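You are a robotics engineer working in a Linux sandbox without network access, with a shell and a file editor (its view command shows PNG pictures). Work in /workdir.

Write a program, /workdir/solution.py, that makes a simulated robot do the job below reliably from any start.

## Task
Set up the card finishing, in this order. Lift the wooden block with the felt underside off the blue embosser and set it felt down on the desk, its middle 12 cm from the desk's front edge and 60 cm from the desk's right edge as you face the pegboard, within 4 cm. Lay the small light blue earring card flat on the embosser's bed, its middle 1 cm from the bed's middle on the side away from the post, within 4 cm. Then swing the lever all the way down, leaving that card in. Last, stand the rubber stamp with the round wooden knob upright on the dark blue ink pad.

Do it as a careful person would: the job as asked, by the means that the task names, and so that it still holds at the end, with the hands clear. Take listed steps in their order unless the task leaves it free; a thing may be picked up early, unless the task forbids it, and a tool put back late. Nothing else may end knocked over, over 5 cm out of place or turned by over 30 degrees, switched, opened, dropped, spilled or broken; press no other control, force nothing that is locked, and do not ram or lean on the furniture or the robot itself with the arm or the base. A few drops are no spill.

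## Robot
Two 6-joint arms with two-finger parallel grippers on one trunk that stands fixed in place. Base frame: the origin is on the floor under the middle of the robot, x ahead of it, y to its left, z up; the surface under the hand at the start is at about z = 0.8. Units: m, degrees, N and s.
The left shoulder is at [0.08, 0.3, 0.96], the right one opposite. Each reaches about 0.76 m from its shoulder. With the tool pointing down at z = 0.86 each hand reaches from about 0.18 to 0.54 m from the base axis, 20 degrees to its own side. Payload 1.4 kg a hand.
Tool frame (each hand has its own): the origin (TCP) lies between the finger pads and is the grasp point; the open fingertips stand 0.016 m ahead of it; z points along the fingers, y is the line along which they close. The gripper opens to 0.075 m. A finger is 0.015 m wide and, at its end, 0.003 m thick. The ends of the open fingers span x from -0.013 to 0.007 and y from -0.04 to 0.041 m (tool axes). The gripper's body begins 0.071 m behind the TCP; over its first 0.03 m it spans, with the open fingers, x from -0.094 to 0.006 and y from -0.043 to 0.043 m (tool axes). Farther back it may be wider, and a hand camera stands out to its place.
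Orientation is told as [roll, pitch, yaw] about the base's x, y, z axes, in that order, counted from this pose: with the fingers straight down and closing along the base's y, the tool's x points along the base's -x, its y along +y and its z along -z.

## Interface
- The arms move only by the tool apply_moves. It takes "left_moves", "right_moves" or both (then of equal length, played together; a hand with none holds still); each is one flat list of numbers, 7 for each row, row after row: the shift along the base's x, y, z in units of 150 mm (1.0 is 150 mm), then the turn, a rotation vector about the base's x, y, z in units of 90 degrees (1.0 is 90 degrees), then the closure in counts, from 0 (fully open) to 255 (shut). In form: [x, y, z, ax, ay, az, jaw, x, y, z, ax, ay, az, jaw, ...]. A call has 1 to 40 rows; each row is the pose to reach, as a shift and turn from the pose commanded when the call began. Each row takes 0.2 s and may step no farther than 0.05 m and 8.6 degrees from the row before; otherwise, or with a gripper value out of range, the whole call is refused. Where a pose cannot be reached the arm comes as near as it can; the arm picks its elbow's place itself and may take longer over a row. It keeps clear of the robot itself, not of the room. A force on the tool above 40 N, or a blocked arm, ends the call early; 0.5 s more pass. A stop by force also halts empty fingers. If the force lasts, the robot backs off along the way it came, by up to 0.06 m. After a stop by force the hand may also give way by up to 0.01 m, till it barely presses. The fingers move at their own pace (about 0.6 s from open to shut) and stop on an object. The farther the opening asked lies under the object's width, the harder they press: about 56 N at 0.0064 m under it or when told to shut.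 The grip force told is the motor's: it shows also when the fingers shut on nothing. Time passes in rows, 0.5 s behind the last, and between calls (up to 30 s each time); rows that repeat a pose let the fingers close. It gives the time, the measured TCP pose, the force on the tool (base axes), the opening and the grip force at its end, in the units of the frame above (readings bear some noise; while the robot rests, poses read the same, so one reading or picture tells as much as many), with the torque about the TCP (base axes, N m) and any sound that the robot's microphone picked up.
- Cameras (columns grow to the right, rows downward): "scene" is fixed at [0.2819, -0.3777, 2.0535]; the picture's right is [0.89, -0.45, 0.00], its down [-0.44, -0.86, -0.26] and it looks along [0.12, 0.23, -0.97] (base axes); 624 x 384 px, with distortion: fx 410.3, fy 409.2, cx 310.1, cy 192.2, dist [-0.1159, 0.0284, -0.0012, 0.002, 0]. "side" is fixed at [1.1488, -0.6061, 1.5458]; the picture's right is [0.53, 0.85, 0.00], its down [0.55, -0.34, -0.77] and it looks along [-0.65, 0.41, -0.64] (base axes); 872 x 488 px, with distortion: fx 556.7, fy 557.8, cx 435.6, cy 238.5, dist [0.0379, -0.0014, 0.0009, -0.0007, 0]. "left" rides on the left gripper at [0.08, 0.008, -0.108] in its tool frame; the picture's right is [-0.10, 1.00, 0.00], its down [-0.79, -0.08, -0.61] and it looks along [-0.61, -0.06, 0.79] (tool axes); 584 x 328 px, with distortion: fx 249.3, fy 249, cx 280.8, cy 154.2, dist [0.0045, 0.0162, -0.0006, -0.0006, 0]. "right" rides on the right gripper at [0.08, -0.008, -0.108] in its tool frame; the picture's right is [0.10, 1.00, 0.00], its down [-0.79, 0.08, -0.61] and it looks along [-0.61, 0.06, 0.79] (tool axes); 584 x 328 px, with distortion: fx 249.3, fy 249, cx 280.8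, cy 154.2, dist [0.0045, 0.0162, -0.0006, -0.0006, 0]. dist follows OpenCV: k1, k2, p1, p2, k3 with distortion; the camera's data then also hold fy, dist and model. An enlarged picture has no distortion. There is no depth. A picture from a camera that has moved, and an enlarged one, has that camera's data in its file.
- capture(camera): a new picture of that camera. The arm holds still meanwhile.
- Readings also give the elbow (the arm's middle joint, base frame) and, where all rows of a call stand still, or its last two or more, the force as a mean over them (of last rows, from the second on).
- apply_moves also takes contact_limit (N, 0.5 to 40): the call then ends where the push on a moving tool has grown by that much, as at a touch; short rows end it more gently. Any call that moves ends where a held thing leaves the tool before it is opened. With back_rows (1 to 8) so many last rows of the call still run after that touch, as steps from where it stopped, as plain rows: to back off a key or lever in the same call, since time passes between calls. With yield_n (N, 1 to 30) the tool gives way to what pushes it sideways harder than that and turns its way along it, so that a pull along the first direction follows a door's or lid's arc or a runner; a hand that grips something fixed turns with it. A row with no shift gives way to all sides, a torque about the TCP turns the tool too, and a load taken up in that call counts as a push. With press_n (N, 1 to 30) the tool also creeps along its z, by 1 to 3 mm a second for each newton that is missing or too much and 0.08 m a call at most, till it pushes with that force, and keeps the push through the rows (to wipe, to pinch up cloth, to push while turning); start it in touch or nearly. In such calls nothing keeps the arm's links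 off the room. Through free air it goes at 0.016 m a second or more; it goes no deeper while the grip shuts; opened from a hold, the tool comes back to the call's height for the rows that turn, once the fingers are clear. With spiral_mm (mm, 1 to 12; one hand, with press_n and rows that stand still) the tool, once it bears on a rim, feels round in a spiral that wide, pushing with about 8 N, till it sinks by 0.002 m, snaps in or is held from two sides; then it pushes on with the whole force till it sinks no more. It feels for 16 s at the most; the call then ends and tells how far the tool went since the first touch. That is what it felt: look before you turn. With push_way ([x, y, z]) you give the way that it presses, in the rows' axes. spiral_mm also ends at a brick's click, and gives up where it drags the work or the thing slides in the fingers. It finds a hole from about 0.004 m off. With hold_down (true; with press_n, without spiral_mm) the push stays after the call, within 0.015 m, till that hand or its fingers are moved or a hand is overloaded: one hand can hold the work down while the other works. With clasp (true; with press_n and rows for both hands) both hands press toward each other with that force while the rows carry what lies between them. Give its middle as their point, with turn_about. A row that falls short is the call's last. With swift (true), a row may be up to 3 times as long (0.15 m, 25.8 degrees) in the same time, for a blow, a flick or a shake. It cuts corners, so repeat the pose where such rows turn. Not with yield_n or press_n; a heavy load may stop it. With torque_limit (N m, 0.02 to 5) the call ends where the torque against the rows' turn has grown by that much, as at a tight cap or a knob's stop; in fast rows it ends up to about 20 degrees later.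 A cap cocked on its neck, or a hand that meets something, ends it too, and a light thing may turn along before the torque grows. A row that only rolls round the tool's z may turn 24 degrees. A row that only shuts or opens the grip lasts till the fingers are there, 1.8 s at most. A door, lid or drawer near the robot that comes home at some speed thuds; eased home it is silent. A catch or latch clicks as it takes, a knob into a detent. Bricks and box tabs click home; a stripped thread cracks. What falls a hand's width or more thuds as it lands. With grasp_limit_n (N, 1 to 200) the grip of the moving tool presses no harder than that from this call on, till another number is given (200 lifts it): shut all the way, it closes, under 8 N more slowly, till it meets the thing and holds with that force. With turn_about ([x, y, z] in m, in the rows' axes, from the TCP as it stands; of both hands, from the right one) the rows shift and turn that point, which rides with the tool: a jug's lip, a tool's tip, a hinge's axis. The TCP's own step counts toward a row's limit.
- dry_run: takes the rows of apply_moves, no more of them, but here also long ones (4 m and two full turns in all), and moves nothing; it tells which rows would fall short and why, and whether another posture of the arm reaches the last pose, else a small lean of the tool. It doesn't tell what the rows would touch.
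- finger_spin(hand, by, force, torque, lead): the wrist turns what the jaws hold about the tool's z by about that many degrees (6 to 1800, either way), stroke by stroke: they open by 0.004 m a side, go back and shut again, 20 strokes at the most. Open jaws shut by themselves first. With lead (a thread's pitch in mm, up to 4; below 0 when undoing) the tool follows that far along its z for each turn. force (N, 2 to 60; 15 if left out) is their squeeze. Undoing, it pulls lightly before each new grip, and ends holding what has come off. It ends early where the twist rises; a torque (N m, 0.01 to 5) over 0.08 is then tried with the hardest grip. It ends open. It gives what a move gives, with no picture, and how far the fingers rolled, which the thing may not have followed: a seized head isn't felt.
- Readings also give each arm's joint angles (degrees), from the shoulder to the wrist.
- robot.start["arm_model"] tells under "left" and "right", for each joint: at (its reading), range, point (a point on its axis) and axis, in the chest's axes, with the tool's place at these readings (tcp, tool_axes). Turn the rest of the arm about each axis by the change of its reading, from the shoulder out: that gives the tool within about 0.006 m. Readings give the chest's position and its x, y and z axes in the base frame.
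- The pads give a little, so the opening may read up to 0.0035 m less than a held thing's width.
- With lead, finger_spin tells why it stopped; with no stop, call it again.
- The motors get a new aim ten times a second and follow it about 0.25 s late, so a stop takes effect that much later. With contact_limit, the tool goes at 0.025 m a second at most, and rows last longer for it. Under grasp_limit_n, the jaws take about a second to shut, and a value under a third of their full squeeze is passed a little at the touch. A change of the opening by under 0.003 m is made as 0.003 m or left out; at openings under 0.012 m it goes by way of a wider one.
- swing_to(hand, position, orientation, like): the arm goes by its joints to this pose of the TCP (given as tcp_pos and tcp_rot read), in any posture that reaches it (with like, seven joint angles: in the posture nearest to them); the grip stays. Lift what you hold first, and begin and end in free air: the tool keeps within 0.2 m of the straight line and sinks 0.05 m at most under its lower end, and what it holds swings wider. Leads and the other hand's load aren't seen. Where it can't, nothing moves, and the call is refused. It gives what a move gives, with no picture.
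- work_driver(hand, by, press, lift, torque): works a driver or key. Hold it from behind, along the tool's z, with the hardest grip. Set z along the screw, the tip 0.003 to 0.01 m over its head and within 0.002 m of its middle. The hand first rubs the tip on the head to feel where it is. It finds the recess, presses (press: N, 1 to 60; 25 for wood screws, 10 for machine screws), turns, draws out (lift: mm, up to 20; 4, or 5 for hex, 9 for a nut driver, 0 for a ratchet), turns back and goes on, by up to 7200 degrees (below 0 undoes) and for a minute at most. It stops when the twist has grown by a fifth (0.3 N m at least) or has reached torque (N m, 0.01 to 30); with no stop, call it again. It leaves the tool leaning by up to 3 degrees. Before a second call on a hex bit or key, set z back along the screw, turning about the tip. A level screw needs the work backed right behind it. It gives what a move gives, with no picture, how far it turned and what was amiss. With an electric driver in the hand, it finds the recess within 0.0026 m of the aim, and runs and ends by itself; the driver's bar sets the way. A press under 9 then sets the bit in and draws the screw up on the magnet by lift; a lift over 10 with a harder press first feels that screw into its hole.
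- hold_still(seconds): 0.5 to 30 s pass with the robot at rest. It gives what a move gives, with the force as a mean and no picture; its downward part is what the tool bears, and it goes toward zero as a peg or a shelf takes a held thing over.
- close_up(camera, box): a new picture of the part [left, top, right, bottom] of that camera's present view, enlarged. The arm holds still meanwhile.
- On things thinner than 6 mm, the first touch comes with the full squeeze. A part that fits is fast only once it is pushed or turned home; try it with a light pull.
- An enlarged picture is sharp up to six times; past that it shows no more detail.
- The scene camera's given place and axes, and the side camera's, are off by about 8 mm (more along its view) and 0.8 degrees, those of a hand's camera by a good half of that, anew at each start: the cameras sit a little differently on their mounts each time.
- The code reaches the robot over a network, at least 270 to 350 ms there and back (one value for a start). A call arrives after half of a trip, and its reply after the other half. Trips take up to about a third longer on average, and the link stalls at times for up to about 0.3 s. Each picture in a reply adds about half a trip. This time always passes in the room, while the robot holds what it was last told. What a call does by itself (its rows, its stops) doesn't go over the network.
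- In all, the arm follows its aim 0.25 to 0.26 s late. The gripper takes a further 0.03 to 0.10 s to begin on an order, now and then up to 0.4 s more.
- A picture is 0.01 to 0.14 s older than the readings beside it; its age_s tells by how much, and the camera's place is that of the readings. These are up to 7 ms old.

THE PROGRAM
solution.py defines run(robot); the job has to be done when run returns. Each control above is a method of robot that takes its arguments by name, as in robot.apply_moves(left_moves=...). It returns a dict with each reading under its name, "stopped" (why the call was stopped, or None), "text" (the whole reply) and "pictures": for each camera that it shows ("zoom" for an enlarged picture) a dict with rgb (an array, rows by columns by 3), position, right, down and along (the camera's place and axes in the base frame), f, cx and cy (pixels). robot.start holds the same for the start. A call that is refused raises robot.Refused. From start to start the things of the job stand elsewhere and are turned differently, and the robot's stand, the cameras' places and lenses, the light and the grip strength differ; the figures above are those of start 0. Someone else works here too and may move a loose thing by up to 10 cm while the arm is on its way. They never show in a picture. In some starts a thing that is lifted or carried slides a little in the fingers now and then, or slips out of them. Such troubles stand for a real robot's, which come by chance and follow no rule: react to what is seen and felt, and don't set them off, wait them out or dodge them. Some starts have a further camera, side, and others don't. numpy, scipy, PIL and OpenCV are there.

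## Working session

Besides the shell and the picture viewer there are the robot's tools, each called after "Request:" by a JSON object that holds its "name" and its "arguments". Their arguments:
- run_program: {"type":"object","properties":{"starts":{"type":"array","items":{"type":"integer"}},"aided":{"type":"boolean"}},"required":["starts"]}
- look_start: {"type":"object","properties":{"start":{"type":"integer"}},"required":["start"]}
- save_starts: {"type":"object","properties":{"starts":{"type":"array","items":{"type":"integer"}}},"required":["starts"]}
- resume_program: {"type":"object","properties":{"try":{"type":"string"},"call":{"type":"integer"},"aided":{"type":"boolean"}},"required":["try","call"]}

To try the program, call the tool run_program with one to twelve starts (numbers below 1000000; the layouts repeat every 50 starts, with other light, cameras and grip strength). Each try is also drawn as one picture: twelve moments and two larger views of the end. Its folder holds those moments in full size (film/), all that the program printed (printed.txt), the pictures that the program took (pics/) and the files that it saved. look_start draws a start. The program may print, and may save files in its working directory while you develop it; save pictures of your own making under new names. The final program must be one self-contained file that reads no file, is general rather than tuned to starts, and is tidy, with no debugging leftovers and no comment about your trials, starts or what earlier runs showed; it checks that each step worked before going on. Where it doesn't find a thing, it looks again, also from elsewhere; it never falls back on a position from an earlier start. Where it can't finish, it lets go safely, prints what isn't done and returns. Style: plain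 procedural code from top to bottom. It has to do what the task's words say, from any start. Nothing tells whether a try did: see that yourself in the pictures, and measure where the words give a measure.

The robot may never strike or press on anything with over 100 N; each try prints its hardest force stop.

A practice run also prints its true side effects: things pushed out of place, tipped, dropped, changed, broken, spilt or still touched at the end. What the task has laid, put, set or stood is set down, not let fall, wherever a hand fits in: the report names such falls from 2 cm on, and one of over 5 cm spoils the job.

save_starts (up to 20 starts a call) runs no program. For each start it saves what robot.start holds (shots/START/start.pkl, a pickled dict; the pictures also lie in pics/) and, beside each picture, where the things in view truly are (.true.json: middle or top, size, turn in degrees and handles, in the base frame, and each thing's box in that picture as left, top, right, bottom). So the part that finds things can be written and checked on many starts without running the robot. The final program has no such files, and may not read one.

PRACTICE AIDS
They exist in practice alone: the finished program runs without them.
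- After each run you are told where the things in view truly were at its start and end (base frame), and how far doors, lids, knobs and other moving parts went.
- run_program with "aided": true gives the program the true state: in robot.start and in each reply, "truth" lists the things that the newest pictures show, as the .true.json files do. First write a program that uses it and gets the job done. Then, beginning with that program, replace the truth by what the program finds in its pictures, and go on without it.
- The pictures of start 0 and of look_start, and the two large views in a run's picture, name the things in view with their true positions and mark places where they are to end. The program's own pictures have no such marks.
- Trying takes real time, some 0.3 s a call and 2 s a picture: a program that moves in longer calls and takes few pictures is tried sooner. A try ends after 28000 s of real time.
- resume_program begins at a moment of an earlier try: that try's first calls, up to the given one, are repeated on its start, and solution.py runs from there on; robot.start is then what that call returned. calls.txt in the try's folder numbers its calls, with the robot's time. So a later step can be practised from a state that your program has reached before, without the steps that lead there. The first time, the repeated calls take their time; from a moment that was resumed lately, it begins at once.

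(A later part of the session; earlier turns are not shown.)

```bash
cd /workdir; cat src/d_task.py
```

```text
# ---------------------------------------------------------------- finding things

def capture(camera):
    return read_colours(call('capture', camera=camera)['pictures'][camera], camera)


def front_x(y):
    point, way = world['front']
    return point[0] + (y - point[1]) * way[0] / way[1]


def read_layout():
    """Finds the things in the fixed camera's last picture."""
    picture = dict(world['scene'], position=world['scene']['position'] + world['shift'])
    middle = np.array([front_x(0) + 0.19, 0, DESK_Z])
    world['embosser'] = locate(picture, 'embosser', middle, (0.16, 0.4))
    world['block'] = world['embosser'] and locate(picture, 'block', placed(world['embosser'], BED_Z * UP), 0.08)
    if not world['block'] or box_distance(world['block']['at'], ['embosser']) > 0.005:
        world['block'] = locate(picture, 'block', middle - [0, 0.25, 0], (0.17, 0.22))
    world['pad'] = locate(unhidden(picture, 'pad'), 'pad', middle, (0.19, 0.55))
    world['stamp'] = locate(unhidden(picture, 'stamp'), 'stamp', middle + [0, 0.2, 0], (0.17, 0.3))
    world['card'] = locate(unhidden(picture, 'card'), 'card', middle - [0.02, 0.25, 0], (0.18, 0.45))


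def seek(name):
    """Looks for a thing with the hands' cameras if the fixed one has missed it; gives it or None."""
    for hand, y in (('right', -0.12), ('left', 0.2), ('right', -0.45)):
        if not world[name]:
            travel(hand, np.array([front_x(y), y, DESK_Z + 0.22]), down(0, 3))
            middle = np.array([front_x(y) + 0.16, y, DESK_Z])
            world[name] = locate(unhidden(capture(hand), name), name, middle, (0.16, 0.22))
            park(hand)
    return world[name]


def overview():
    """A picture of the fixed camera with the arms out of the way."""
    for hand in ('left', 'right'):
        park(hand)
    world['scene'] = capture('scene')
    return world['scene']


def survey(*needed):
    """Looks over the desk and makes sure of the needed things."""
    overview()
    read_layout()
    for name in needed:
        seek(name)
        known(name)


def known(name):
    if not world.get(name):
        raise RuntimeError(f'no sight of the {name}' + (' edge' if name in ('front', 'right') else ''))
    return world[name]


def look(hand, name, reach=0.12, height_doubt=0.008):
    """Finds a thing with the hand's camera, near where it was last seen."""
    picture = capture(hand)
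    near = known(name)['at']
    world[name] = locate(unhidden(picture, name), name, near, reach, height_doubt)
    if name == 'embosser' and not (world[name] and world[name]['agree'] > 0.68):
        world[name] = locate_tilted(picture, name, near) or world[name]
    return known(name), picture


def look_at_embosser():
    post = known('embosser')['at'] + [-0.07, -0.08, 0.1]
    rot = choose('right', [post], [down(50, lean) for lean in (15, 25, 35)], OPEN, OBSTACLES, 0.05)
    travel('right', post - 0.05 * rot[:, 2], rot)
    grip('right', OPEN)
    return look('right', 'embosser')


def close_in(hand, name, grasp_pose, back=0.08):
    """Looks at a thing from behind its grasp pose till the hand stands in line with it; gives that pose."""
    position, rot = grasp_pose(known(name))
    travel(hand, position - back * rot[:, 2], rot)
    for distance in (0.6 * back, None, None, None):
        position, rot = grasp_pose(look(hand, name)[0])
        here, turned = pose(hand)
        aside = np.linalg.norm(np.cross(position - here, rot[:, 2]))
        if distance is None and aside < 0.012 and np.linalg.norm(turn_vector(rot @ turned.T)) < 8:
            return position, rot
        if aside > 0.025:
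            rise(hand, here[2] + 0.03)
            travel(hand, position - back * rot[:, 2], rot)
        else:
            move(hand, position - 0.6 * back * rot[:, 2], rot)
    raise RuntimeError(f'the {name} does not hold still')


def look_round():
    """Finds the desk's edges, and lines the fixed camera up with the right hand's."""
    hand, world['shift'] = 'right', np.zeros(3)
    picture = overview()
    world['front'] = desk_edge(picture, np.array([0.3, 0.6, DESK_Z]), heading(-90), 1.3, 0.2)
    way = known('front')[1]
    inward = np.cross(UP, way)
    right = desk_edge(picture, np.array([front_x(-0.85) + 0.02, -0.85, DESK_Z]), inward, 0.35, 0.3)
    survey('embosser')
    seen = world['embosser']['at']
    shift = (look_at_embosser()[0]['at'] - seen) * [1, 1, 0]
    if np.linalg.norm(shift) > 0.06:
        raise RuntimeError('the embosser has been moved')
    world['shift'], world['front'] = shift, (world['front'][0] + shift, way)
    world['right'] = right and (right[0] + shift, right[1])
    read_layout()

    # From before the desk, the fixed camera takes the lower rim of the top for its edge.
    y = world['embosser']['at'][1] - 0.3
    travel(hand, np.array([front_x(y) + 0.08, y, DESK_Z + 0.06]), down(-90))
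    edge = desk_edge(capture(hand), np.array([front_x(y + 0.06), y + 0.06, DESK_Z]), way, 0.16, 0.05)
    if edge and (edge[0] - world['front'][0]) @ inward > 0.008:
        world['front'] = edge[0], way
    for y in (-0.6, -0.68):
        if not world['right']:
            travel(hand, np.array([front_x(y) + 0.03, y, DESK_Z + 0.2]), down(-50, 10))
            world['right'] = desk_edge(capture(hand), np.array([front_x(y) + 0.02, -0.88, DESK_Z]), inward, 0.3, 0.2)
    known('right')


def take(hand, name, position, rot, width):
    """Grasps a thing and notes where it can be put back."""
    move(hand, position, rot, step=0.01, within=0.004)
    grip(hand, 0, force=30)
    if not holds(hand, width):
        raise RuntimeError(f'the fingers missed the {name}')
    origin[hand] = pose(hand)


def release(hand, opening):
    origin.pop(hand, None)
    grip(hand, opening)


# ---------------------------------------------------------------- the block

def block_goal():
    """12 cm from the desk's front edge and 60 cm from its right edge."""
    point, way = world['front']
    return point + way * (way @ (world['right'][0] - point) - 0.6) + 0.12 * np.cross(UP, way)


def block_grasp(block):
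    yaw = half_turn(block['yaw'] - 60) + 60
    level = DESK_Z + BED_Z * (box_distance(at_height(block['at'], DESK_Z + 0.005), ['embosser']) < 0.005)
    for flip, lean in itertools.product((0, -180), (45, 50, 55, 30, 15, 0)):
        rot = down(yaw + flip, lean)
        offset = 0.027 * UP + 0.007 * rot[:, 0] * [1, 1, 0]
        if fits('right', [at_height(block['at'], level) + offset], rot, 0.065, ['embosser', 'stamp']):
            return block['at'] + offset, rot
    raise RuntimeError('no way to get the hand to the block')


def carry_block(goal):
    hand = 'right'
    grip(hand, 0.065)
    position, rot = close_in(hand, 'block', block_grasp)
    take(hand, 'block', position, rot, 0.039)
    offset = pose(hand)[0] - world['block']['at']
    twist = next((twist for twist in (0, 30, -30, 60, -60, 90, -90)
                  if solve(hand, goal + offset, turn([0, 0, twist]) @ rot)[1] > 5), 0)
    target, target_rot = goal + turn([0, 0, twist]) @ offset, turn([0, 0, twist]) @ rot
    lifted = at_height(pose(hand)[0], target[2] + 0.036)
    move(hand, lifted, rot, step=0.008, within=0.005)
    via = way_round(lifted, target, ['pad', 'stamp'], 0.055)
    move(hand, at_height(via, lifted[2]), target_rot, step=0.02)
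    move(hand, target + 0.024 * UP, target_rot, step=0.015, within=0.005)
    set_down(hand, target, target_rot)
    release(hand, 0.065)


def move_block():
    survey('embosser', 'block')
    if apart(world['block']['at'], block_goal()) < 0.025:
        return
    if world['card'] and apart(world['card']['at'], block_goal()) < 0.075:
        slide_card_near_edge()
        survey('embosser', 'block')
    carry_block(block_goal())
    survey('block')
    if apart(world['block']['at'], block_goal()) > 0.025:
        raise RuntimeError('the block is not at its place')


# ---------------------------------------------------------------- the card

PINCH_Y = -0.6      # beside the robot, where the right hand has room in front of the desk


def pad_on(point, rot):
    """The TCP that brings the lowest spot of the shut fingertips to a point."""
    return point - rot @ (TIP + [0.002, 0, 0])


def drag(hand, point, shift, rot, within):
    """Presses the shut fingertips lightly on a point of the card and draws it along."""
    press = dict(hold=0, press_n=3, push_way=[0, 0, -1])
    move(hand, pad_on(point, rot) + 0.008 * UP, rot, step=0.012, within=0.004)
    start_aim = aim[hand][0]
    try:
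        play(hand, [aim[hand]] * 8, **press)
        start = fingertip(hand)
        if abs(start[2] - point[2]) > 0.015:
            raise RuntimeError('the fingertips did not land on the card')
        for gain in (1, 0.7, 0.7, 0.7, 0.7, 0.7, 0.7):
            left = (start + shift - fingertip(hand)) * [1, 1, 0]
            if np.linalg.norm(left) < within:
                break
            play(hand, line(hand, aim[hand][0] + gain * left, aim[hand][1], 0.015), **press)
        slack = start_aim + (fingertip(hand) - start) * [1, 1, 0]
        play(hand, line(hand, slack + 0.006 * UP, aim[hand][1], 0.015), hold=0)
    finally:
        play(hand, line(hand, aim[hand][0] + 0.07 * UP, aim[hand][1], 0.02), hold=0)
        reset_aim(hand)


def fingertip(hand):
    position, rot = pose(hand)
    return position + rot @ TIP


def slide_card_near_edge():
    """The card is too thin to be picked off the desk, so it is first slid to the front edge."""
    hand = 'right'
    grip(hand, 0)
    for _ in range(14):
        card = known('card')['at']
        goal = np.array([front_x(PINCH_Y) + 0.05, PINCH_Y, card[2]])
        yaws = (0, -30, 30, 60, 90) if card[1] > -0.4 else (-45, 0)
        ahead = card + np.clip(way_round(card, goal, OBSTACLES, 0.055) - card, -0.2, 0.2)
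        rot = choose(hand, [card + 0.016 * UP, ahead + 0.016 * UP],
                     [down(yaw, lean) for yaw in yaws for lean in range(0, 60, 8)], 0, ['embosser', 'stamp'])
        travel(hand, pad_on(card, rot) - 0.06 * rot[:, 2], rot)
        seen = look(hand, 'card')[0]['at']
        if abs(seen[1] - goal[1]) < 0.025 and seen[0] < goal[0] + 0.025:
            return
        if apart(seen, card) < 0.03:
            shift = ahead - at_height(seen, ahead[2])
            drag(hand, seen - 0.006 * shift / np.linalg.norm(shift), shift, rot, 0.012)
            world['card']['at'] = seen + shift
    raise RuntimeError('the card does not follow the fingers')


def slide_card_over_edge():
    """Slides the card till a part of it juts out; gives how far inside the edge its middle lies."""
    hand, rot = 'right', down(-90)
    grip(hand, 0)
    for _ in range(6):
        near = known('card')['at']
        travel(hand, np.array([front_x(near[1]) + 0.08, near[1] + 0.02, DESK_Z + 0.08]), rot)
        card, picture = look(hand, 'card')
        if abs(card['at'][1] - PINCH_Y) > 0.045:
            raise RuntimeError('the card has been moved')
        behind = np.array([front_x(card['at'][1]), card['at'][1] + 0.09, card['at'][2]])
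        edge = desk_edge(without(levelled(picture, card['tilt']), 'card'), behind, heading(-90), 0.22, 0.04)
        if edge is None:
            raise RuntimeError("the desk's edge is not in sight")
        inward = np.cross(UP, edge[1])
        inside = (card['at'] - edge[0]) @ inward
        extent = ((placed(card, SHAPES['card'][0][1]) - card['at']) @ inward).max()
        wanted = np.clip(extent - 0.019, 0.006, 0.011)
        if inside < wanted + 0.0035:
            return inside
        shift = -inward * (inside - wanted if inside < 0.06 else inside - 0.035)
        drag(hand, card['at'] + 0.009 * inward, shift, rot, 0.002)
        card['at'] = card['at'] + shift
    raise RuntimeError('the card does not come over the edge')


def pinch_card(inside):
    """Takes the jutting part by its faces; gives the card's corners in the tool frame."""
    hand = 'right'
    yaw = np.interp(front_x(PINCH_Y), (0.24, 0.34), (0, 10))      # keeps the wrist within its range
    rot = sideways(yaw, 12)
    grip(hand, 0.036)
    travel(hand, known('card')['at'] + [-0.04, 0, 0.11], rot)
    for height in (0.075, None):
        card, picture = look(hand, 'card', 0.07, 0.02)
        corners = placed(card, SHAPES['card'][0][1])
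        jut = np.maximum(card['at'][0] - inside - corners[:, 0], 0) + 1e-6
        target = np.array([card['at'][0] - inside - 0.017, np.average(corners[:, 1], weights=jut), card['at'][2] + 0.006])
        if height:
            rot = turn([*np.clip(card['tilt'], -7, 7), 0]) @ rot
            move(hand, target + [-0.015, 0, height], rot)
    move(hand, target + [-0.04, 0, 0.045], rot)
    move(hand, target - 0.035 * heading(yaw), rot, step=0.012, within=0.004)
    move(hand, target, rot, step=0.006, within=0.003)
    grip(hand, 0, force=20)
    for _ in range(3):
        if now[hand + '_finger_gap'] > 0.004:                     # a fingertip has caught on the desk
            move(hand, pose(hand)[0] - 0.002 * heading(yaw), rot, step=0.002)
    origin[hand] = target + [0.075, 0, 0.012], sideways(yaw, 40)
    held = (corners - at_height(pose(hand)[0], card['at'][2])) @ sideways(yaw, 0)
    move(hand, target + [0.005, 0, 0.018], rot, step=0.006)
    move(hand, target + [0.06, 0, 0.035], sideways(yaw, 25), step=0.012)
    return held


def put_card_on_bed(held):
    hand, dip = 'right', 30
    length = held[:, 2].max()
    spot = placed(world['embosser'], CARD_SPOT)
    carry_z = DESK_Z + 0.028 + length * np.sin(np.radians(45))
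    block = known('block')['at']
    move(hand, np.array([front_x(PINCH_Y) + 0.14, PINCH_Y + 0.04, carry_z]), sideways(-5, 45), step=0.02)
    move(hand, np.array([block[0] + 0.07, block[1] - 0.05, carry_z]), sideways(15, 45), step=0.025)
    yaw = world['embosser']['yaw'] + 42
    move(hand, at_height(spot + [-0.035, -0.09, 0], carry_z + 0.005), sideways(yaw, 38), step=0.02)
    embosser, _ = look(hand, 'embosser')
    level = turn([*embosser['tilt'], 0])
    flat = held.mean(axis=0) @ sideways(yaw, 0).T
    far_end = placed(embosser, CARD_SPOT) - flat + length * heading(yaw)
    rot = sideways(yaw, dip)
    target = far_end - length * rot[:, 2]
    move(hand, target - 0.03 * heading(yaw) + 0.012 * UP, level @ rot, step=0.012)
    move(hand, target + 0.008 * UP, level @ rot, step=0.008, within=0.004)
    move(hand, target - 0.002 * UP, level @ rot, step=0.004)
    release(hand, 0.022)
    tip = fingertip(hand)
    steep = level @ sideways(yaw, 55)
    move(hand, tip - 0.028 * heading(yaw) + 0.003 * UP - steep @ TIP, steep, step=0.004)
    world['card'] = dict(at=placed(embosser, CARD_SPOT), yaw=0)
    rise(hand, DESK_Z + 0.11)


def card_on_bed():
    """Whether the card is on the bed; if it lies well off its spot there, it is first slid to it."""
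    hand = 'right'
    for _ in range(4):
        embosser, picture = look_at_embosser()
        card = card_on_plate(picture, embosser)
        if card is None:
            return False
        world['card'], shift = card, (placed(embosser, CARD_SPOT) - card['at']) * [1, 1, 0]
        if np.linalg.norm(shift) < 0.024:
            return True
        shift *= 1 - 0.008 / np.linalg.norm(shift)
        point = card['at'] - [0.006, 0.006, 0]
        rot = choose(hand, [at_height(p, DESK_Z + BED_Z + 0.016) for p in (point, point + shift)],
                     [down(yaw, lean) for lean in range(15, 65, 8) for yaw in (60, 90, 30, 0)], 0, OBSTACLES)
        grip(hand, 0)
        travel(hand, pad_on(point, rot) - 0.06 * rot[:, 2], rot)
        drag(hand, point, shift, rot, 0.005)
    raise RuntimeError('the card does not come to its spot on the bed')


def lay_card():
    survey('embosser', 'block')
    if (world.get('card lifted') or not world['card']) and card_on_bed():
        return
    if not seek('card'):
        carry_block(block_goal() + [0.1, -0.06, 0])      # it may be standing on the card
        survey('card')
    slide_card_near_edge()
    move_block()                                         # in case it has been shifted
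    seek('card')
    inside = slide_card_over_edge()
    world['card lifted'] = True
    put_card_on_bed(pinch_card(inside))
    if not card_on_bed():
        raise RuntimeError('the card is not on the bed')


# ---------------------------------------------------------------- the lever

INWARD = 0.001
ASTRIDE = 0.006      # the opening with which the fingertips sit astride the handle's ridge
SAG = 0.00022        # by how many metres a newton the readings overrate a push downward


def over_handle(hand, tip, yaw, angle):
    """The orientation for pushing on the lever at this angle: the fingers close along it.

    The hand leans as little as it can across the handle's ridge; while the
    load is still light, it gains reach by leaning along the ridge instead.
    """
    side = np.sign(shoulder(hand)[1])
    cant = np.interp(angle, (0, 30), (18, -3))
    roll = min(90, side * (bearing(hand, tip + [0, 0.047 * side, 0]) - yaw) + 108 + 0.35 * cant)
    for lean in range(0, 45):
        rot = turn([0, 0, yaw]) @ turn([0, -lean, 0]) @ turn([-side * cant, 0, 0]) @ down(side * roll)
        angles, room = solve(hand, tip + 0.008 * UP - rot @ TIP, rot)
        if room > 0 and angles[3] > 30:
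            return rot
    raise RuntimeError('the lever is out of reach')


def pushing(hand, tip, rot, force):
    """The pose to command, so far beyond the real one that the soft joints push with this force."""
    angles = solve(hand, tip - rot @ TIP, rot)[0]
    _, _, axes, points = chain(hand, angles)
    return chain(hand, angles + np.degrees(np.cross(axes, tip - points) @ force / STIFFNESS))[:2]


def reach_handle(hand, inward):
    """Brings the fingertips down astride the handle's ridge, by so much nearer to the post."""
    ridge = placed(world['embosser'], RIDGE)
    rot = over_handle(hand, ridge + 0.04 * UP, world['embosser']['yaw'], 0)
    travel(hand, ridge + 0.04 * UP - rot @ TIP, rot)
    for height in (0.02, 0.012, -0.005):
        embosser, _ = look(hand, 'embosser', 0.12 if height > 0.015 else 0.02)
        ridge = placed(embosser, RIDGE + [inward, 0, 0])
        rot = over_handle(hand, ridge + max(height, 0.012) * UP, embosser['yaw'], 0)
        move(hand, ridge + height * UP - rot @ TIP, rot, step=0.008, within=0.002 if height > 0 else None)


def stroke(hand, arm, *legs):
    """Pushes on the lever at the end of an arm from its pivot, through legs from one force and angle to another.

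    Gives the angle reached, and how far the fingertips have slid outward along the arm.
    """
    yaw = world['embosser']['yaw']
    pivot, axis = placed(world['embosser'], PIVOT), heading(yaw - 90)
    path = []
    for force, angle in np.vstack([np.linspace(*leg) for leg in legs]):
        tip = pivot + turn(angle * axis) @ arm
        way = turn(np.interp(angle, (0, 30), (-4, 3)) * axis) @ -UP
        path.append(pushing(hand, tip, over_handle(hand, tip, yaw, angle), force * way))
    play(hand, line(hand, *path[0], 0.012) + path[1:], hold=1)
    offset = fingertip(hand) + SAG * force * UP - pivot
    offset -= (offset - arm) @ axis * axis
    return (np.degrees(np.arctan2(np.cross(arm, offset) @ axis, arm @ offset)),
            np.linalg.norm(offset) - np.linalg.norm(arm))


def press_lever(hand):
    """Swings the lever to its stop in one stroke and lets it come back gently; gives whether it got there."""
    pivot = placed(world['embosser'], PIVOT)
    angle, slid = stroke(hand, fingertip(hand) - pivot, [(2, 0), (8, 0), 7])
    if abs(slid) > 0.01 or angle > 8:
        return False
    arm = fingertip(hand) + SAG * 8 * UP - pivot
    with contextlib.suppress(RuntimeError):      # ease off, or the robot takes the handle for a held thing
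        stroke(hand, arm, [(4, 0), (-1, 0), 3])
    angle, slid = stroke(hand, arm, [(1, 0), (15, 0), 7], [(16, 0), (28, 45), 25], [(29, 45), (31, 45), 3],
                         [(29, 45), (27, 45), 2])
    if abs(slid) > 0.016 or now[hand + '_contact_force'][2] < 10:
        return False
    for force in (34, 37):
        before, (angle, _) = angle, stroke(hand, arm, [(28, 45), (force, 45), 6], [(force, 45), (27, 45), 5])
        at_stop = 42 < angle < 52 or 38 < angle < min(before + 1.5, 52)
        if at_stop:
            break
    stroke(hand, arm, [(26, 45), (21, 45), 5], [(21, 44), (12, 0), 24], [(10, 0), (-3, 0), 6])
    return at_stop


def swing_lever():
    """Two fingertips astride the handle's ridge push nearly straight down, so the embosser can't slide."""
    survey('embosser')
    hand = 'left' if world['embosser']['at'][1] > 0.025 else 'right'
    grip(hand, ASTRIDE)
    inward = INWARD
    for _ in range(3):
        reach_handle(hand, inward)
        done = press_lever(hand)
        reset_aim(hand)
        ridge = placed(world['embosser'], RIDGE)
        inward += -0.003 if (fingertip(hand) - ridge) @ heading(world['embosser']['yaw']) > 0.003 else 0.003
        rise(hand, ridge[2] + 0.04)
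        if done:
            return
    raise RuntimeError('the lever does not go all the way down')


# ---------------------------------------------------------------- the stamp

KNOB_Z, PAD_Z = 0.061, 0.015


def stamp_grasp(stamp):
    """A pose to take the knob in, from which the hand can also line the stamp up with the pad."""
    knob, over_pad = stamp['at'] + KNOB_Z * UP, at_height(known('pad')['at'], DESK_Z + PAD_Z + KNOB_Z)
    twist = half_turn(world['pad']['yaw'] - stamp['yaw'])
    middle = (bearing('left', knob) + bearing('left', over_pad) - twist) / 2
    for lean, change in itertools.product(range(10, 55, 8), (0, 20, -20, 40, -40)):
        rot = down(middle + change, lean)
        if (fits('left', [knob], rot, 0.055, ['embosser'])
                and fits('left', [over_pad], turn([0, 0, twist]) @ rot, 0.055, ['embosser'])):
            return knob, rot
    raise RuntimeError('no way to carry the stamp to the pad')


def see_stamp_and_pad(hand, stamp):
    """Finds both in one picture, the stamp near where it should be; either may come out as None."""
    picture = capture(hand)
    world['stamp'] = stamp
    return (locate(unhidden(picture, 'stamp'), 'stamp', stamp['at'], 0.03),
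            locate(unhidden(picture, 'pad'), 'pad', world['pad']['at'], 0.12))


def stamp_on_pad(hand):
    stamp, pad = see_stamp_and_pad(hand, world['stamp'])
    return stamp and pad and all(np.abs((stamp['at'] - pad['at']) @ turn([0, 0, pad['yaw']]))[:2] < (0.018, 0.014))


def carry_stamp(hand):
    """Brings the held stamp over the pad, upright and in line with it; gives the pose that stands it there."""
    (here, rot), stamp, pad = pose(hand), world['stamp'], world['pad']
    foot, yaw = rot.T @ (stamp['at'] - here), stamp['yaw']
    height = here[2] + 0.013 + PAD_Z * (apart(stamp['at'], pad['at']) > 0.03)
    move(hand, at_height(here, height), rot, step=0.008)
    for _ in range(5):
        twist = half_turn(pad['yaw'] - yaw)
        via = way_round(pose(hand)[0], at_height(pad['at'], height), ['embosser'], 0.04)
        if apart(via, pad['at']) > 0.05:
            move(hand, via, turn([0, 0, twist / 2]) @ rot, step=0.02)
        rot, yaw = turn([0, 0, twist]) @ rot, yaw + twist
        move(hand, at_height(pad['at'] - rot @ foot, height), rot, step=0.02, within=0.004)
        here = pose(hand)[0]
        stamp, pad = see_stamp_and_pad(hand, dict(at=here + rot @ foot, yaw=yaw))
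        world['pad'] = pad
        known('pad')
        lean = np.zeros(3)
        if stamp:
            lean[:2] = pad['tilt'] - stamp['tilt']
            rot = turn(lean * (np.linalg.norm(lean) > 6)) @ rot
            foot, yaw = rot.T @ (stamp['at'] - here), stamp['yaw']
        if apart(here + rot @ foot, pad['at']) < 0.012 and np.linalg.norm(lean) < 10:
            return pad['at'] + PAD_Z * UP - rot @ foot, rot
    raise RuntimeError('the stamp does not line up with the pad')


def stand_stamp():
    hand = 'left'
    survey('embosser', 'pad', 'stamp')
    grip(hand, 0.055)
    position, rot = close_in(hand, 'stamp', stamp_grasp)
    if apart(world['stamp']['at'], world['pad']['at']) < 0.04 and stamp_on_pad(hand):
        return
    take(hand, 'stamp', position, rot, 0.029)
    target, rot = carry_stamp(hand)
    move(hand, at_height(target, pose(hand)[0][2]), rot, step=0.008, within=0.003)
    set_down(hand, target, rot)
    release(hand, 0.055)
    move(hand, pose(hand)[0] - 0.05 * rot[:, 2], rot, step=0.012)
    world['stamp'] = dict(at=world['pad']['at'] + PAD_Z * UP, yaw=world['pad']['yaw'])
    if not stamp_on_pad(hand):
        raise RuntimeError('the stamp does not stand on the pad')


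# ---------------------------------------------------------------- the job

def let_go():
    """After trouble: puts back what a hand still holds, and takes the hands up."""
    for hand in ('left', 'right'):
        try:
            reset_aim(hand)
            if hand in origin:
                position, rot = origin[hand]
                move(hand, at_height(position, max(position[2], pose(hand)[0][2])), rot, step=0.02)
                set_down(hand, position, rot)
        except (RuntimeError, robot.Refused) as trouble:
            print(f'While letting go: {trouble}')
        try:
            if now[hand + '_finger_gap'] > 0.012 or hand in origin:
                release(hand, min(now[hand + '_finger_gap'] + 0.025, OPEN))
            rise(hand, DESK_Z + 0.13)
        except (RuntimeError, robot.Refused) as trouble:
            print(f'While letting go: {trouble}')


def succeeds(step, attempts):
    for _ in range(attempts):
        try:
            step()
            return True
        except (RuntimeError, robot.Refused) as trouble:
            print(f'{step.__name__}: {trouble}')
            let_go()
    return False


def set_up(given):
    global robot
    robot = given
    for state in (now, aim, jaw, origin, white, mount, world):
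        state.clear()
    now.update(robot.start)
    for hand in ('left', 'right'):
        aim[hand], jaw[hand] = pose(hand), OPEN
    for camera, picture in robot.start['pictures'].items():
        white[camera] = desk_colour(picture['rgb'])
        read_colours(picture, camera)


def run(given):
    set_up(given)
    steps = [(look_round, 'find the things'), (move_block, 'set the block on the desk'),
             (lay_card, 'lay the card on the bed'), (swing_lever, 'swing the lever down'),
             (stand_stamp, 'stand the stamp on the ink pad'), (move_block, 'make sure of the block')]
    while steps and succeeds(steps[0][0], 7):
        steps.pop(0)
    succeeds(survey, 2)
    print('Not done: ' + ', '.join(words for _, words in steps) if steps else 'All done.')
```

```bash
cd /workdir; sed -n '/== TEST 0.01 0.002/,$p' runs/034_start25/log.txt | cut -c1-200 | head -150; cat dev/x2.py
```

```text
== TEST 0.01 0.002
 #43 grip 0.030 -> 0.0304 0.2 block[473 -283 817] y-89 t0
 #44 grip 0.010 -> 0.0106 0.0 block[473 -283 817] y-89 t0
 #46 travel right [552 -47 991] err [1 -3 5] q [ 19  49   0  37  75  78 109]
 #47 right sees embosser [570 -43 807] y-3 tilt 4 -3 a0.85 v0.83 err [5 7 7] yaw -3
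 #51 move [558 -47 978] err [2 1 -1] 1 * 
 #52 right sees embosser [568 -44 812] y-3 tilt 5 -3 a0.74 v0.73 err [3 6 12] yaw -3
 #53 move [556 -48 975] err [-0 1 -1] 0 * 
 #54 right sees embosser [568 -45 816] y-3 tilt 5 -3 a0.77 v0.69 err [3 5 16] yaw -3
 #55 move [556 -49 962] err [-1 0 5] 0  
   push [556 -47 945] ang 1.9 slid -3.4 | #56 true -0.0 [616 -50] F [5 0 9] dq [1 4 3] g 9.9 2
   push [559 -45 954] ang -2.5 slid 4.6 | #57 true -0.0 [616 -50] F [-6 -1 -2] dq [ 1 -1  0] g 9.9 0
   push [517 -40 860] ang 46.7 slid -15.0 | #58 true 45.0 [629 -43] F [-15  -8  18] dq [3 6 4] g 9.1 0
   push [520 -39 860] ang 46.9 slid -17.3 | #59 true 45.0 [633 -41] F [ 2  1 19] dq [4 6 4] g 9.9 1
   push [564 -42 965] ang -6.7 slid 11.6 | #60 true -0.0 [633 -42] F [-5 -2 -3] dq [ 1  0 -1] g 9.9 0
   REACHED True
== TEST 0.01 -0.002
 #62 grip 0.030 -> 0.0296 0.1 block[473 -283 817] y-89 t0
 #63 grip 0.010 -> 0.0095 0.0 block[473 -283 817] y-89 t0
 #66 travel right [553 -49 1006] err [29 8 -14] q [ 19  49   0  42  63  78 110]
 #67 right sees embosser [583 -35 815] y-2 tilt 4 -3 a0.72 v0.89 err [1 8 15] yaw -3
 #71 move [566 -39 986] err [-0 1 8] 1 * 
 #72 right sees embosser [584 -34 815] y-2 tilt 4 -3 a0.76 v0.76 err [2 9 15] yaw -3
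 #76 move [567 -38 978] err [37 13 12] 10 * 
 #77 right sees embosser [582 -35 820] y-2 tilt 5 -3 a0.86 v0.94 err [-0 8 20] yaw -3
 #78 move [565 -39 965] err [25 9 -7] 6  
   push [614 -24 917] ang -5.9 slid -29.7 | #79 true -0.0 [633 -42] F [-1  0  3] dq [ 0 12  1] g 9.1 0
   REACHED False
== TEST 0.01 0.006
 #83 grip 0.030 -> 0.0304 0.1 block[473 -283 817] y-89 t0
 #84 grip 0.010 -> 0.0103 0.0 block[473 -283 817] y-89 t0
 #87 travel right [566 -39 1010] err [-0 -2 -17] q [ 20  50   0  37  71  81 110]
 #88 right sees embosser [585 -37 814] y-2 tilt 5 -3 a0.83 v0.81 err [4 6 14] yaw -3
 #89 move [575 -42 984] err [1 1 -1] 0 * 
 #90 right sees embosser [584 -39 816] y-2 tilt 5 -4 a0.77 v0.82 err [3 4 16] yaw -3
 #94 move [575 -43 979] err [-2 -1 -7] 1 * 
 #95 right sees embosser [587 -38 812] y-2 tilt 5 -3 a0.78 v0.73 err [6 5 12] yaw -3
 #96 move [578 -43 957] err [-6 -0 13] 1  
   push [571 -41 946] ang 3.4 slid -4.3 | #97 true -0.0 [632 -42] F [-11  -4   3] dq [2 4 2] g 10.6 1
   push [573 -40 951] ang -1.5 slid 1.8 | #98 true -0.0 [632 -42] F [-8 -3 -2] dq [-1  0 -1] g 10.3 0
   push [524 -38 860] ang 45.7 slid -8.4 | #99 true 45.0 [636 -40] F [-12  -7  19] dq [5 5 3] g 8.7 0
   push [522 -39 859] ang 46.5 slid -7.2 | #100 true 45.0 [636 -40] F [-5 -2 20] dq [4 5 4] g 9.1 2
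   push [579 -36 970] ang -7.2 slid 15.2 | #101 true -0.0 [639 -39] F [3 0 1] dq [1 0 0] g 9.1 0
   REACHED True
== TEST 0.006 0.001
 #103 grip 0.030 -> 0.03 0.1 block[473 -283 817] y-89 t0
 #104 grip 0.006 -> 0.0061 0.0 block[473 -283 817] y-89 t0
 #106 travel right [571 -43 1002] err [0 -2 -6] q [ 19  49   0  39  69  80 110]
 #107 right sees embosser [593 -33 810] y-3 tilt 4 -3 a0.84 v0.88 err [5 7 10] yaw -4
 #108 move [578 -37 980] err [0 0 1] 1 * 
 #109 right sees embosser [590 -34 813] y-3 tilt 5 -3 a0.83 v0.78 err [2 6 13] yaw -4
 #110 move [576 -39 975] err [0 -1 -1] 0 * 
 #111 right sees embosser [592 -36 816] y-2 tilt 5 -3 a0.77 v0.69 err [4 4 16] yaw -3
 #112 move [578 -40 962] err [-2 0 8] 1  
   push [578 -36 949] ang 2.1 slid -3.0 | #113 true -0.0 [639 -39] F [0 1 7] dq [2 4 3] g 6.5 2
   push [580 -35 955] ang -1.8 slid 2.6 | #114 true -0.0 [639 -39] F [8 2 3] dq [-1  0  0] g 6.1 1
   push [507 -59 802] ang 73.7 slid 17.7 | #115 true -0.0 [645 -39] F [-16 -10   6] dq [0 6 0] g 4.9 0
   REACHED False
== TEST 0.006 -0.003
 #119 grip 0.030 -> 0.03 0.1 block[473 -283 817] y-89 t0
 #120 grip 0.006 -> 0.0057 0.1 block[473 -283 817] y-89 t0
 #123 travel right [576 -40 1006] err [-3 -1 -11] q [ 20  50   0  38  69  81 110]
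 #124 right sees embosser [597 -33 817] y-3 tilt 4 -4 a0.69 v0.80 err [3 6 17] yaw -3
 #128 move [577 -37 987] err [-0 1 7] 1 * 
 #129 right sees embosser [596 -30 817] y-3 tilt 4 -3 a0.76 v0.78 err [2 9 17] yaw -3
 #133 move [577 -34 979] err [-3 -1 -5] 1 * 
 #134 right sees embosser [596 -33 818] y-2 tilt 5 -3 a0.63 v0.73 err [2 6 18] yaw -2
 #134 right sees embosser [597 -29 817] y-3 tilt 9 2 a0.60 v0.74 err [3 10 17] yaw -3
 #134 right sees embosser [598 -30 817] y-3 tilt 9 -2 a0.68 v0.75 err [4 9 17] yaw -3
 #134 right sees embosser [597 -29 816] y-2 tilt 9 -7 a0.59 v0.75 err [3 10 16] yaw -2
 #134 right sees embosser [595 -33 818] y-3 tilt 5 2 a0.67 v0.73 err [1 6 18] yaw -3
 #134 right sees embosser [596 -33 817] y-2 tilt 5 -3 a0.65 v0.73 err [2 6 17] yaw -2
 #134 right sees embosser [598 -33 816] y-3 tilt 5 -7 a0.67 v0.71 err [4 6 16] yaw -3
 #134 right sees embosser [594 -33 818] y-3 tilt 0 1 a0.72 v0.71 err [0 6 18] yaw -3
 #134 right sees embosser [596 -33 817] y-2 tilt 0 -3 a0.65 v0.73 err [2 6 17] yaw -2
 #134 right sees embosser [597 -33 817] y-1 tilt 0 -7 a0.68 v0.71 err [3 6 17] yaw -1
 #135 move [576 -37 964] err [-5 -1 2] 1  
   push [546 -51 899] ang 27.9 slid -13.1 | #136 true -0.0 [645 -39] F [4 1 1] dq [-1  0  0] g 5.7 0
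   REACHED False
#138 STOPPED stopped in row 8 (right hand): the force on the tool passed its limit at 40 N (the readings are from after the stop); the commanded pose is now the measured one
ring>", line 1, in <module>
  File "solution.py", line 1350, in levtest
    reset_aim(hand); rise(hand,.98)
                     ~~~~^^^^^^^^^^
  File "solution.py", line 315, in rise
    play(hand, line(hand, *chain(hand, solve(hand, point, rot)[0])[:2], 0.025))
    ~~~~^^^^^^^^^^^^^^^^^^^^^^^^^^^^^^^^^^^^^^^^^^^^^^^^^^^^^^^^^^^^^^^^^^^^^^^
  File "solution.py", line 199, in play
    raise RuntimeError(reply['stopped'])
RuntimeError: stopped in row 8 (right hand): the force on the tool passed its limit at 40 N (the readings are from after the stop); the commanded pose is now the measured one

!! #138 FAILED
END t=348 card[395 -168 800] y-124 t0 block[473 -283 817] y-89 t0 pad[439 177 807] y18 t0 stamp[551 210 839] y-64 t0 embosser[595 -38 821] y-90 t0
def levtest():
    look_round(); move_block(); survey('embosser'); CUR[0]='swing_lever'
    hand = 'left' if world['embosser']['at'][1] > 0.025 else 'right'
    for gap,inw in ((.010,.002),(.010,-.002),(.010,.006),(.006,.001),(.006,-.003),(.006,.005)):
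        P('== TEST',gap,inw); grip(hand,.03); grip(hand,gap)
        try:
            reach_handle(hand,inw); press_lever(hand)
        except RuntimeError as e: P('!!',e)
        reset_aim(hand); rise(hand,.98)
```

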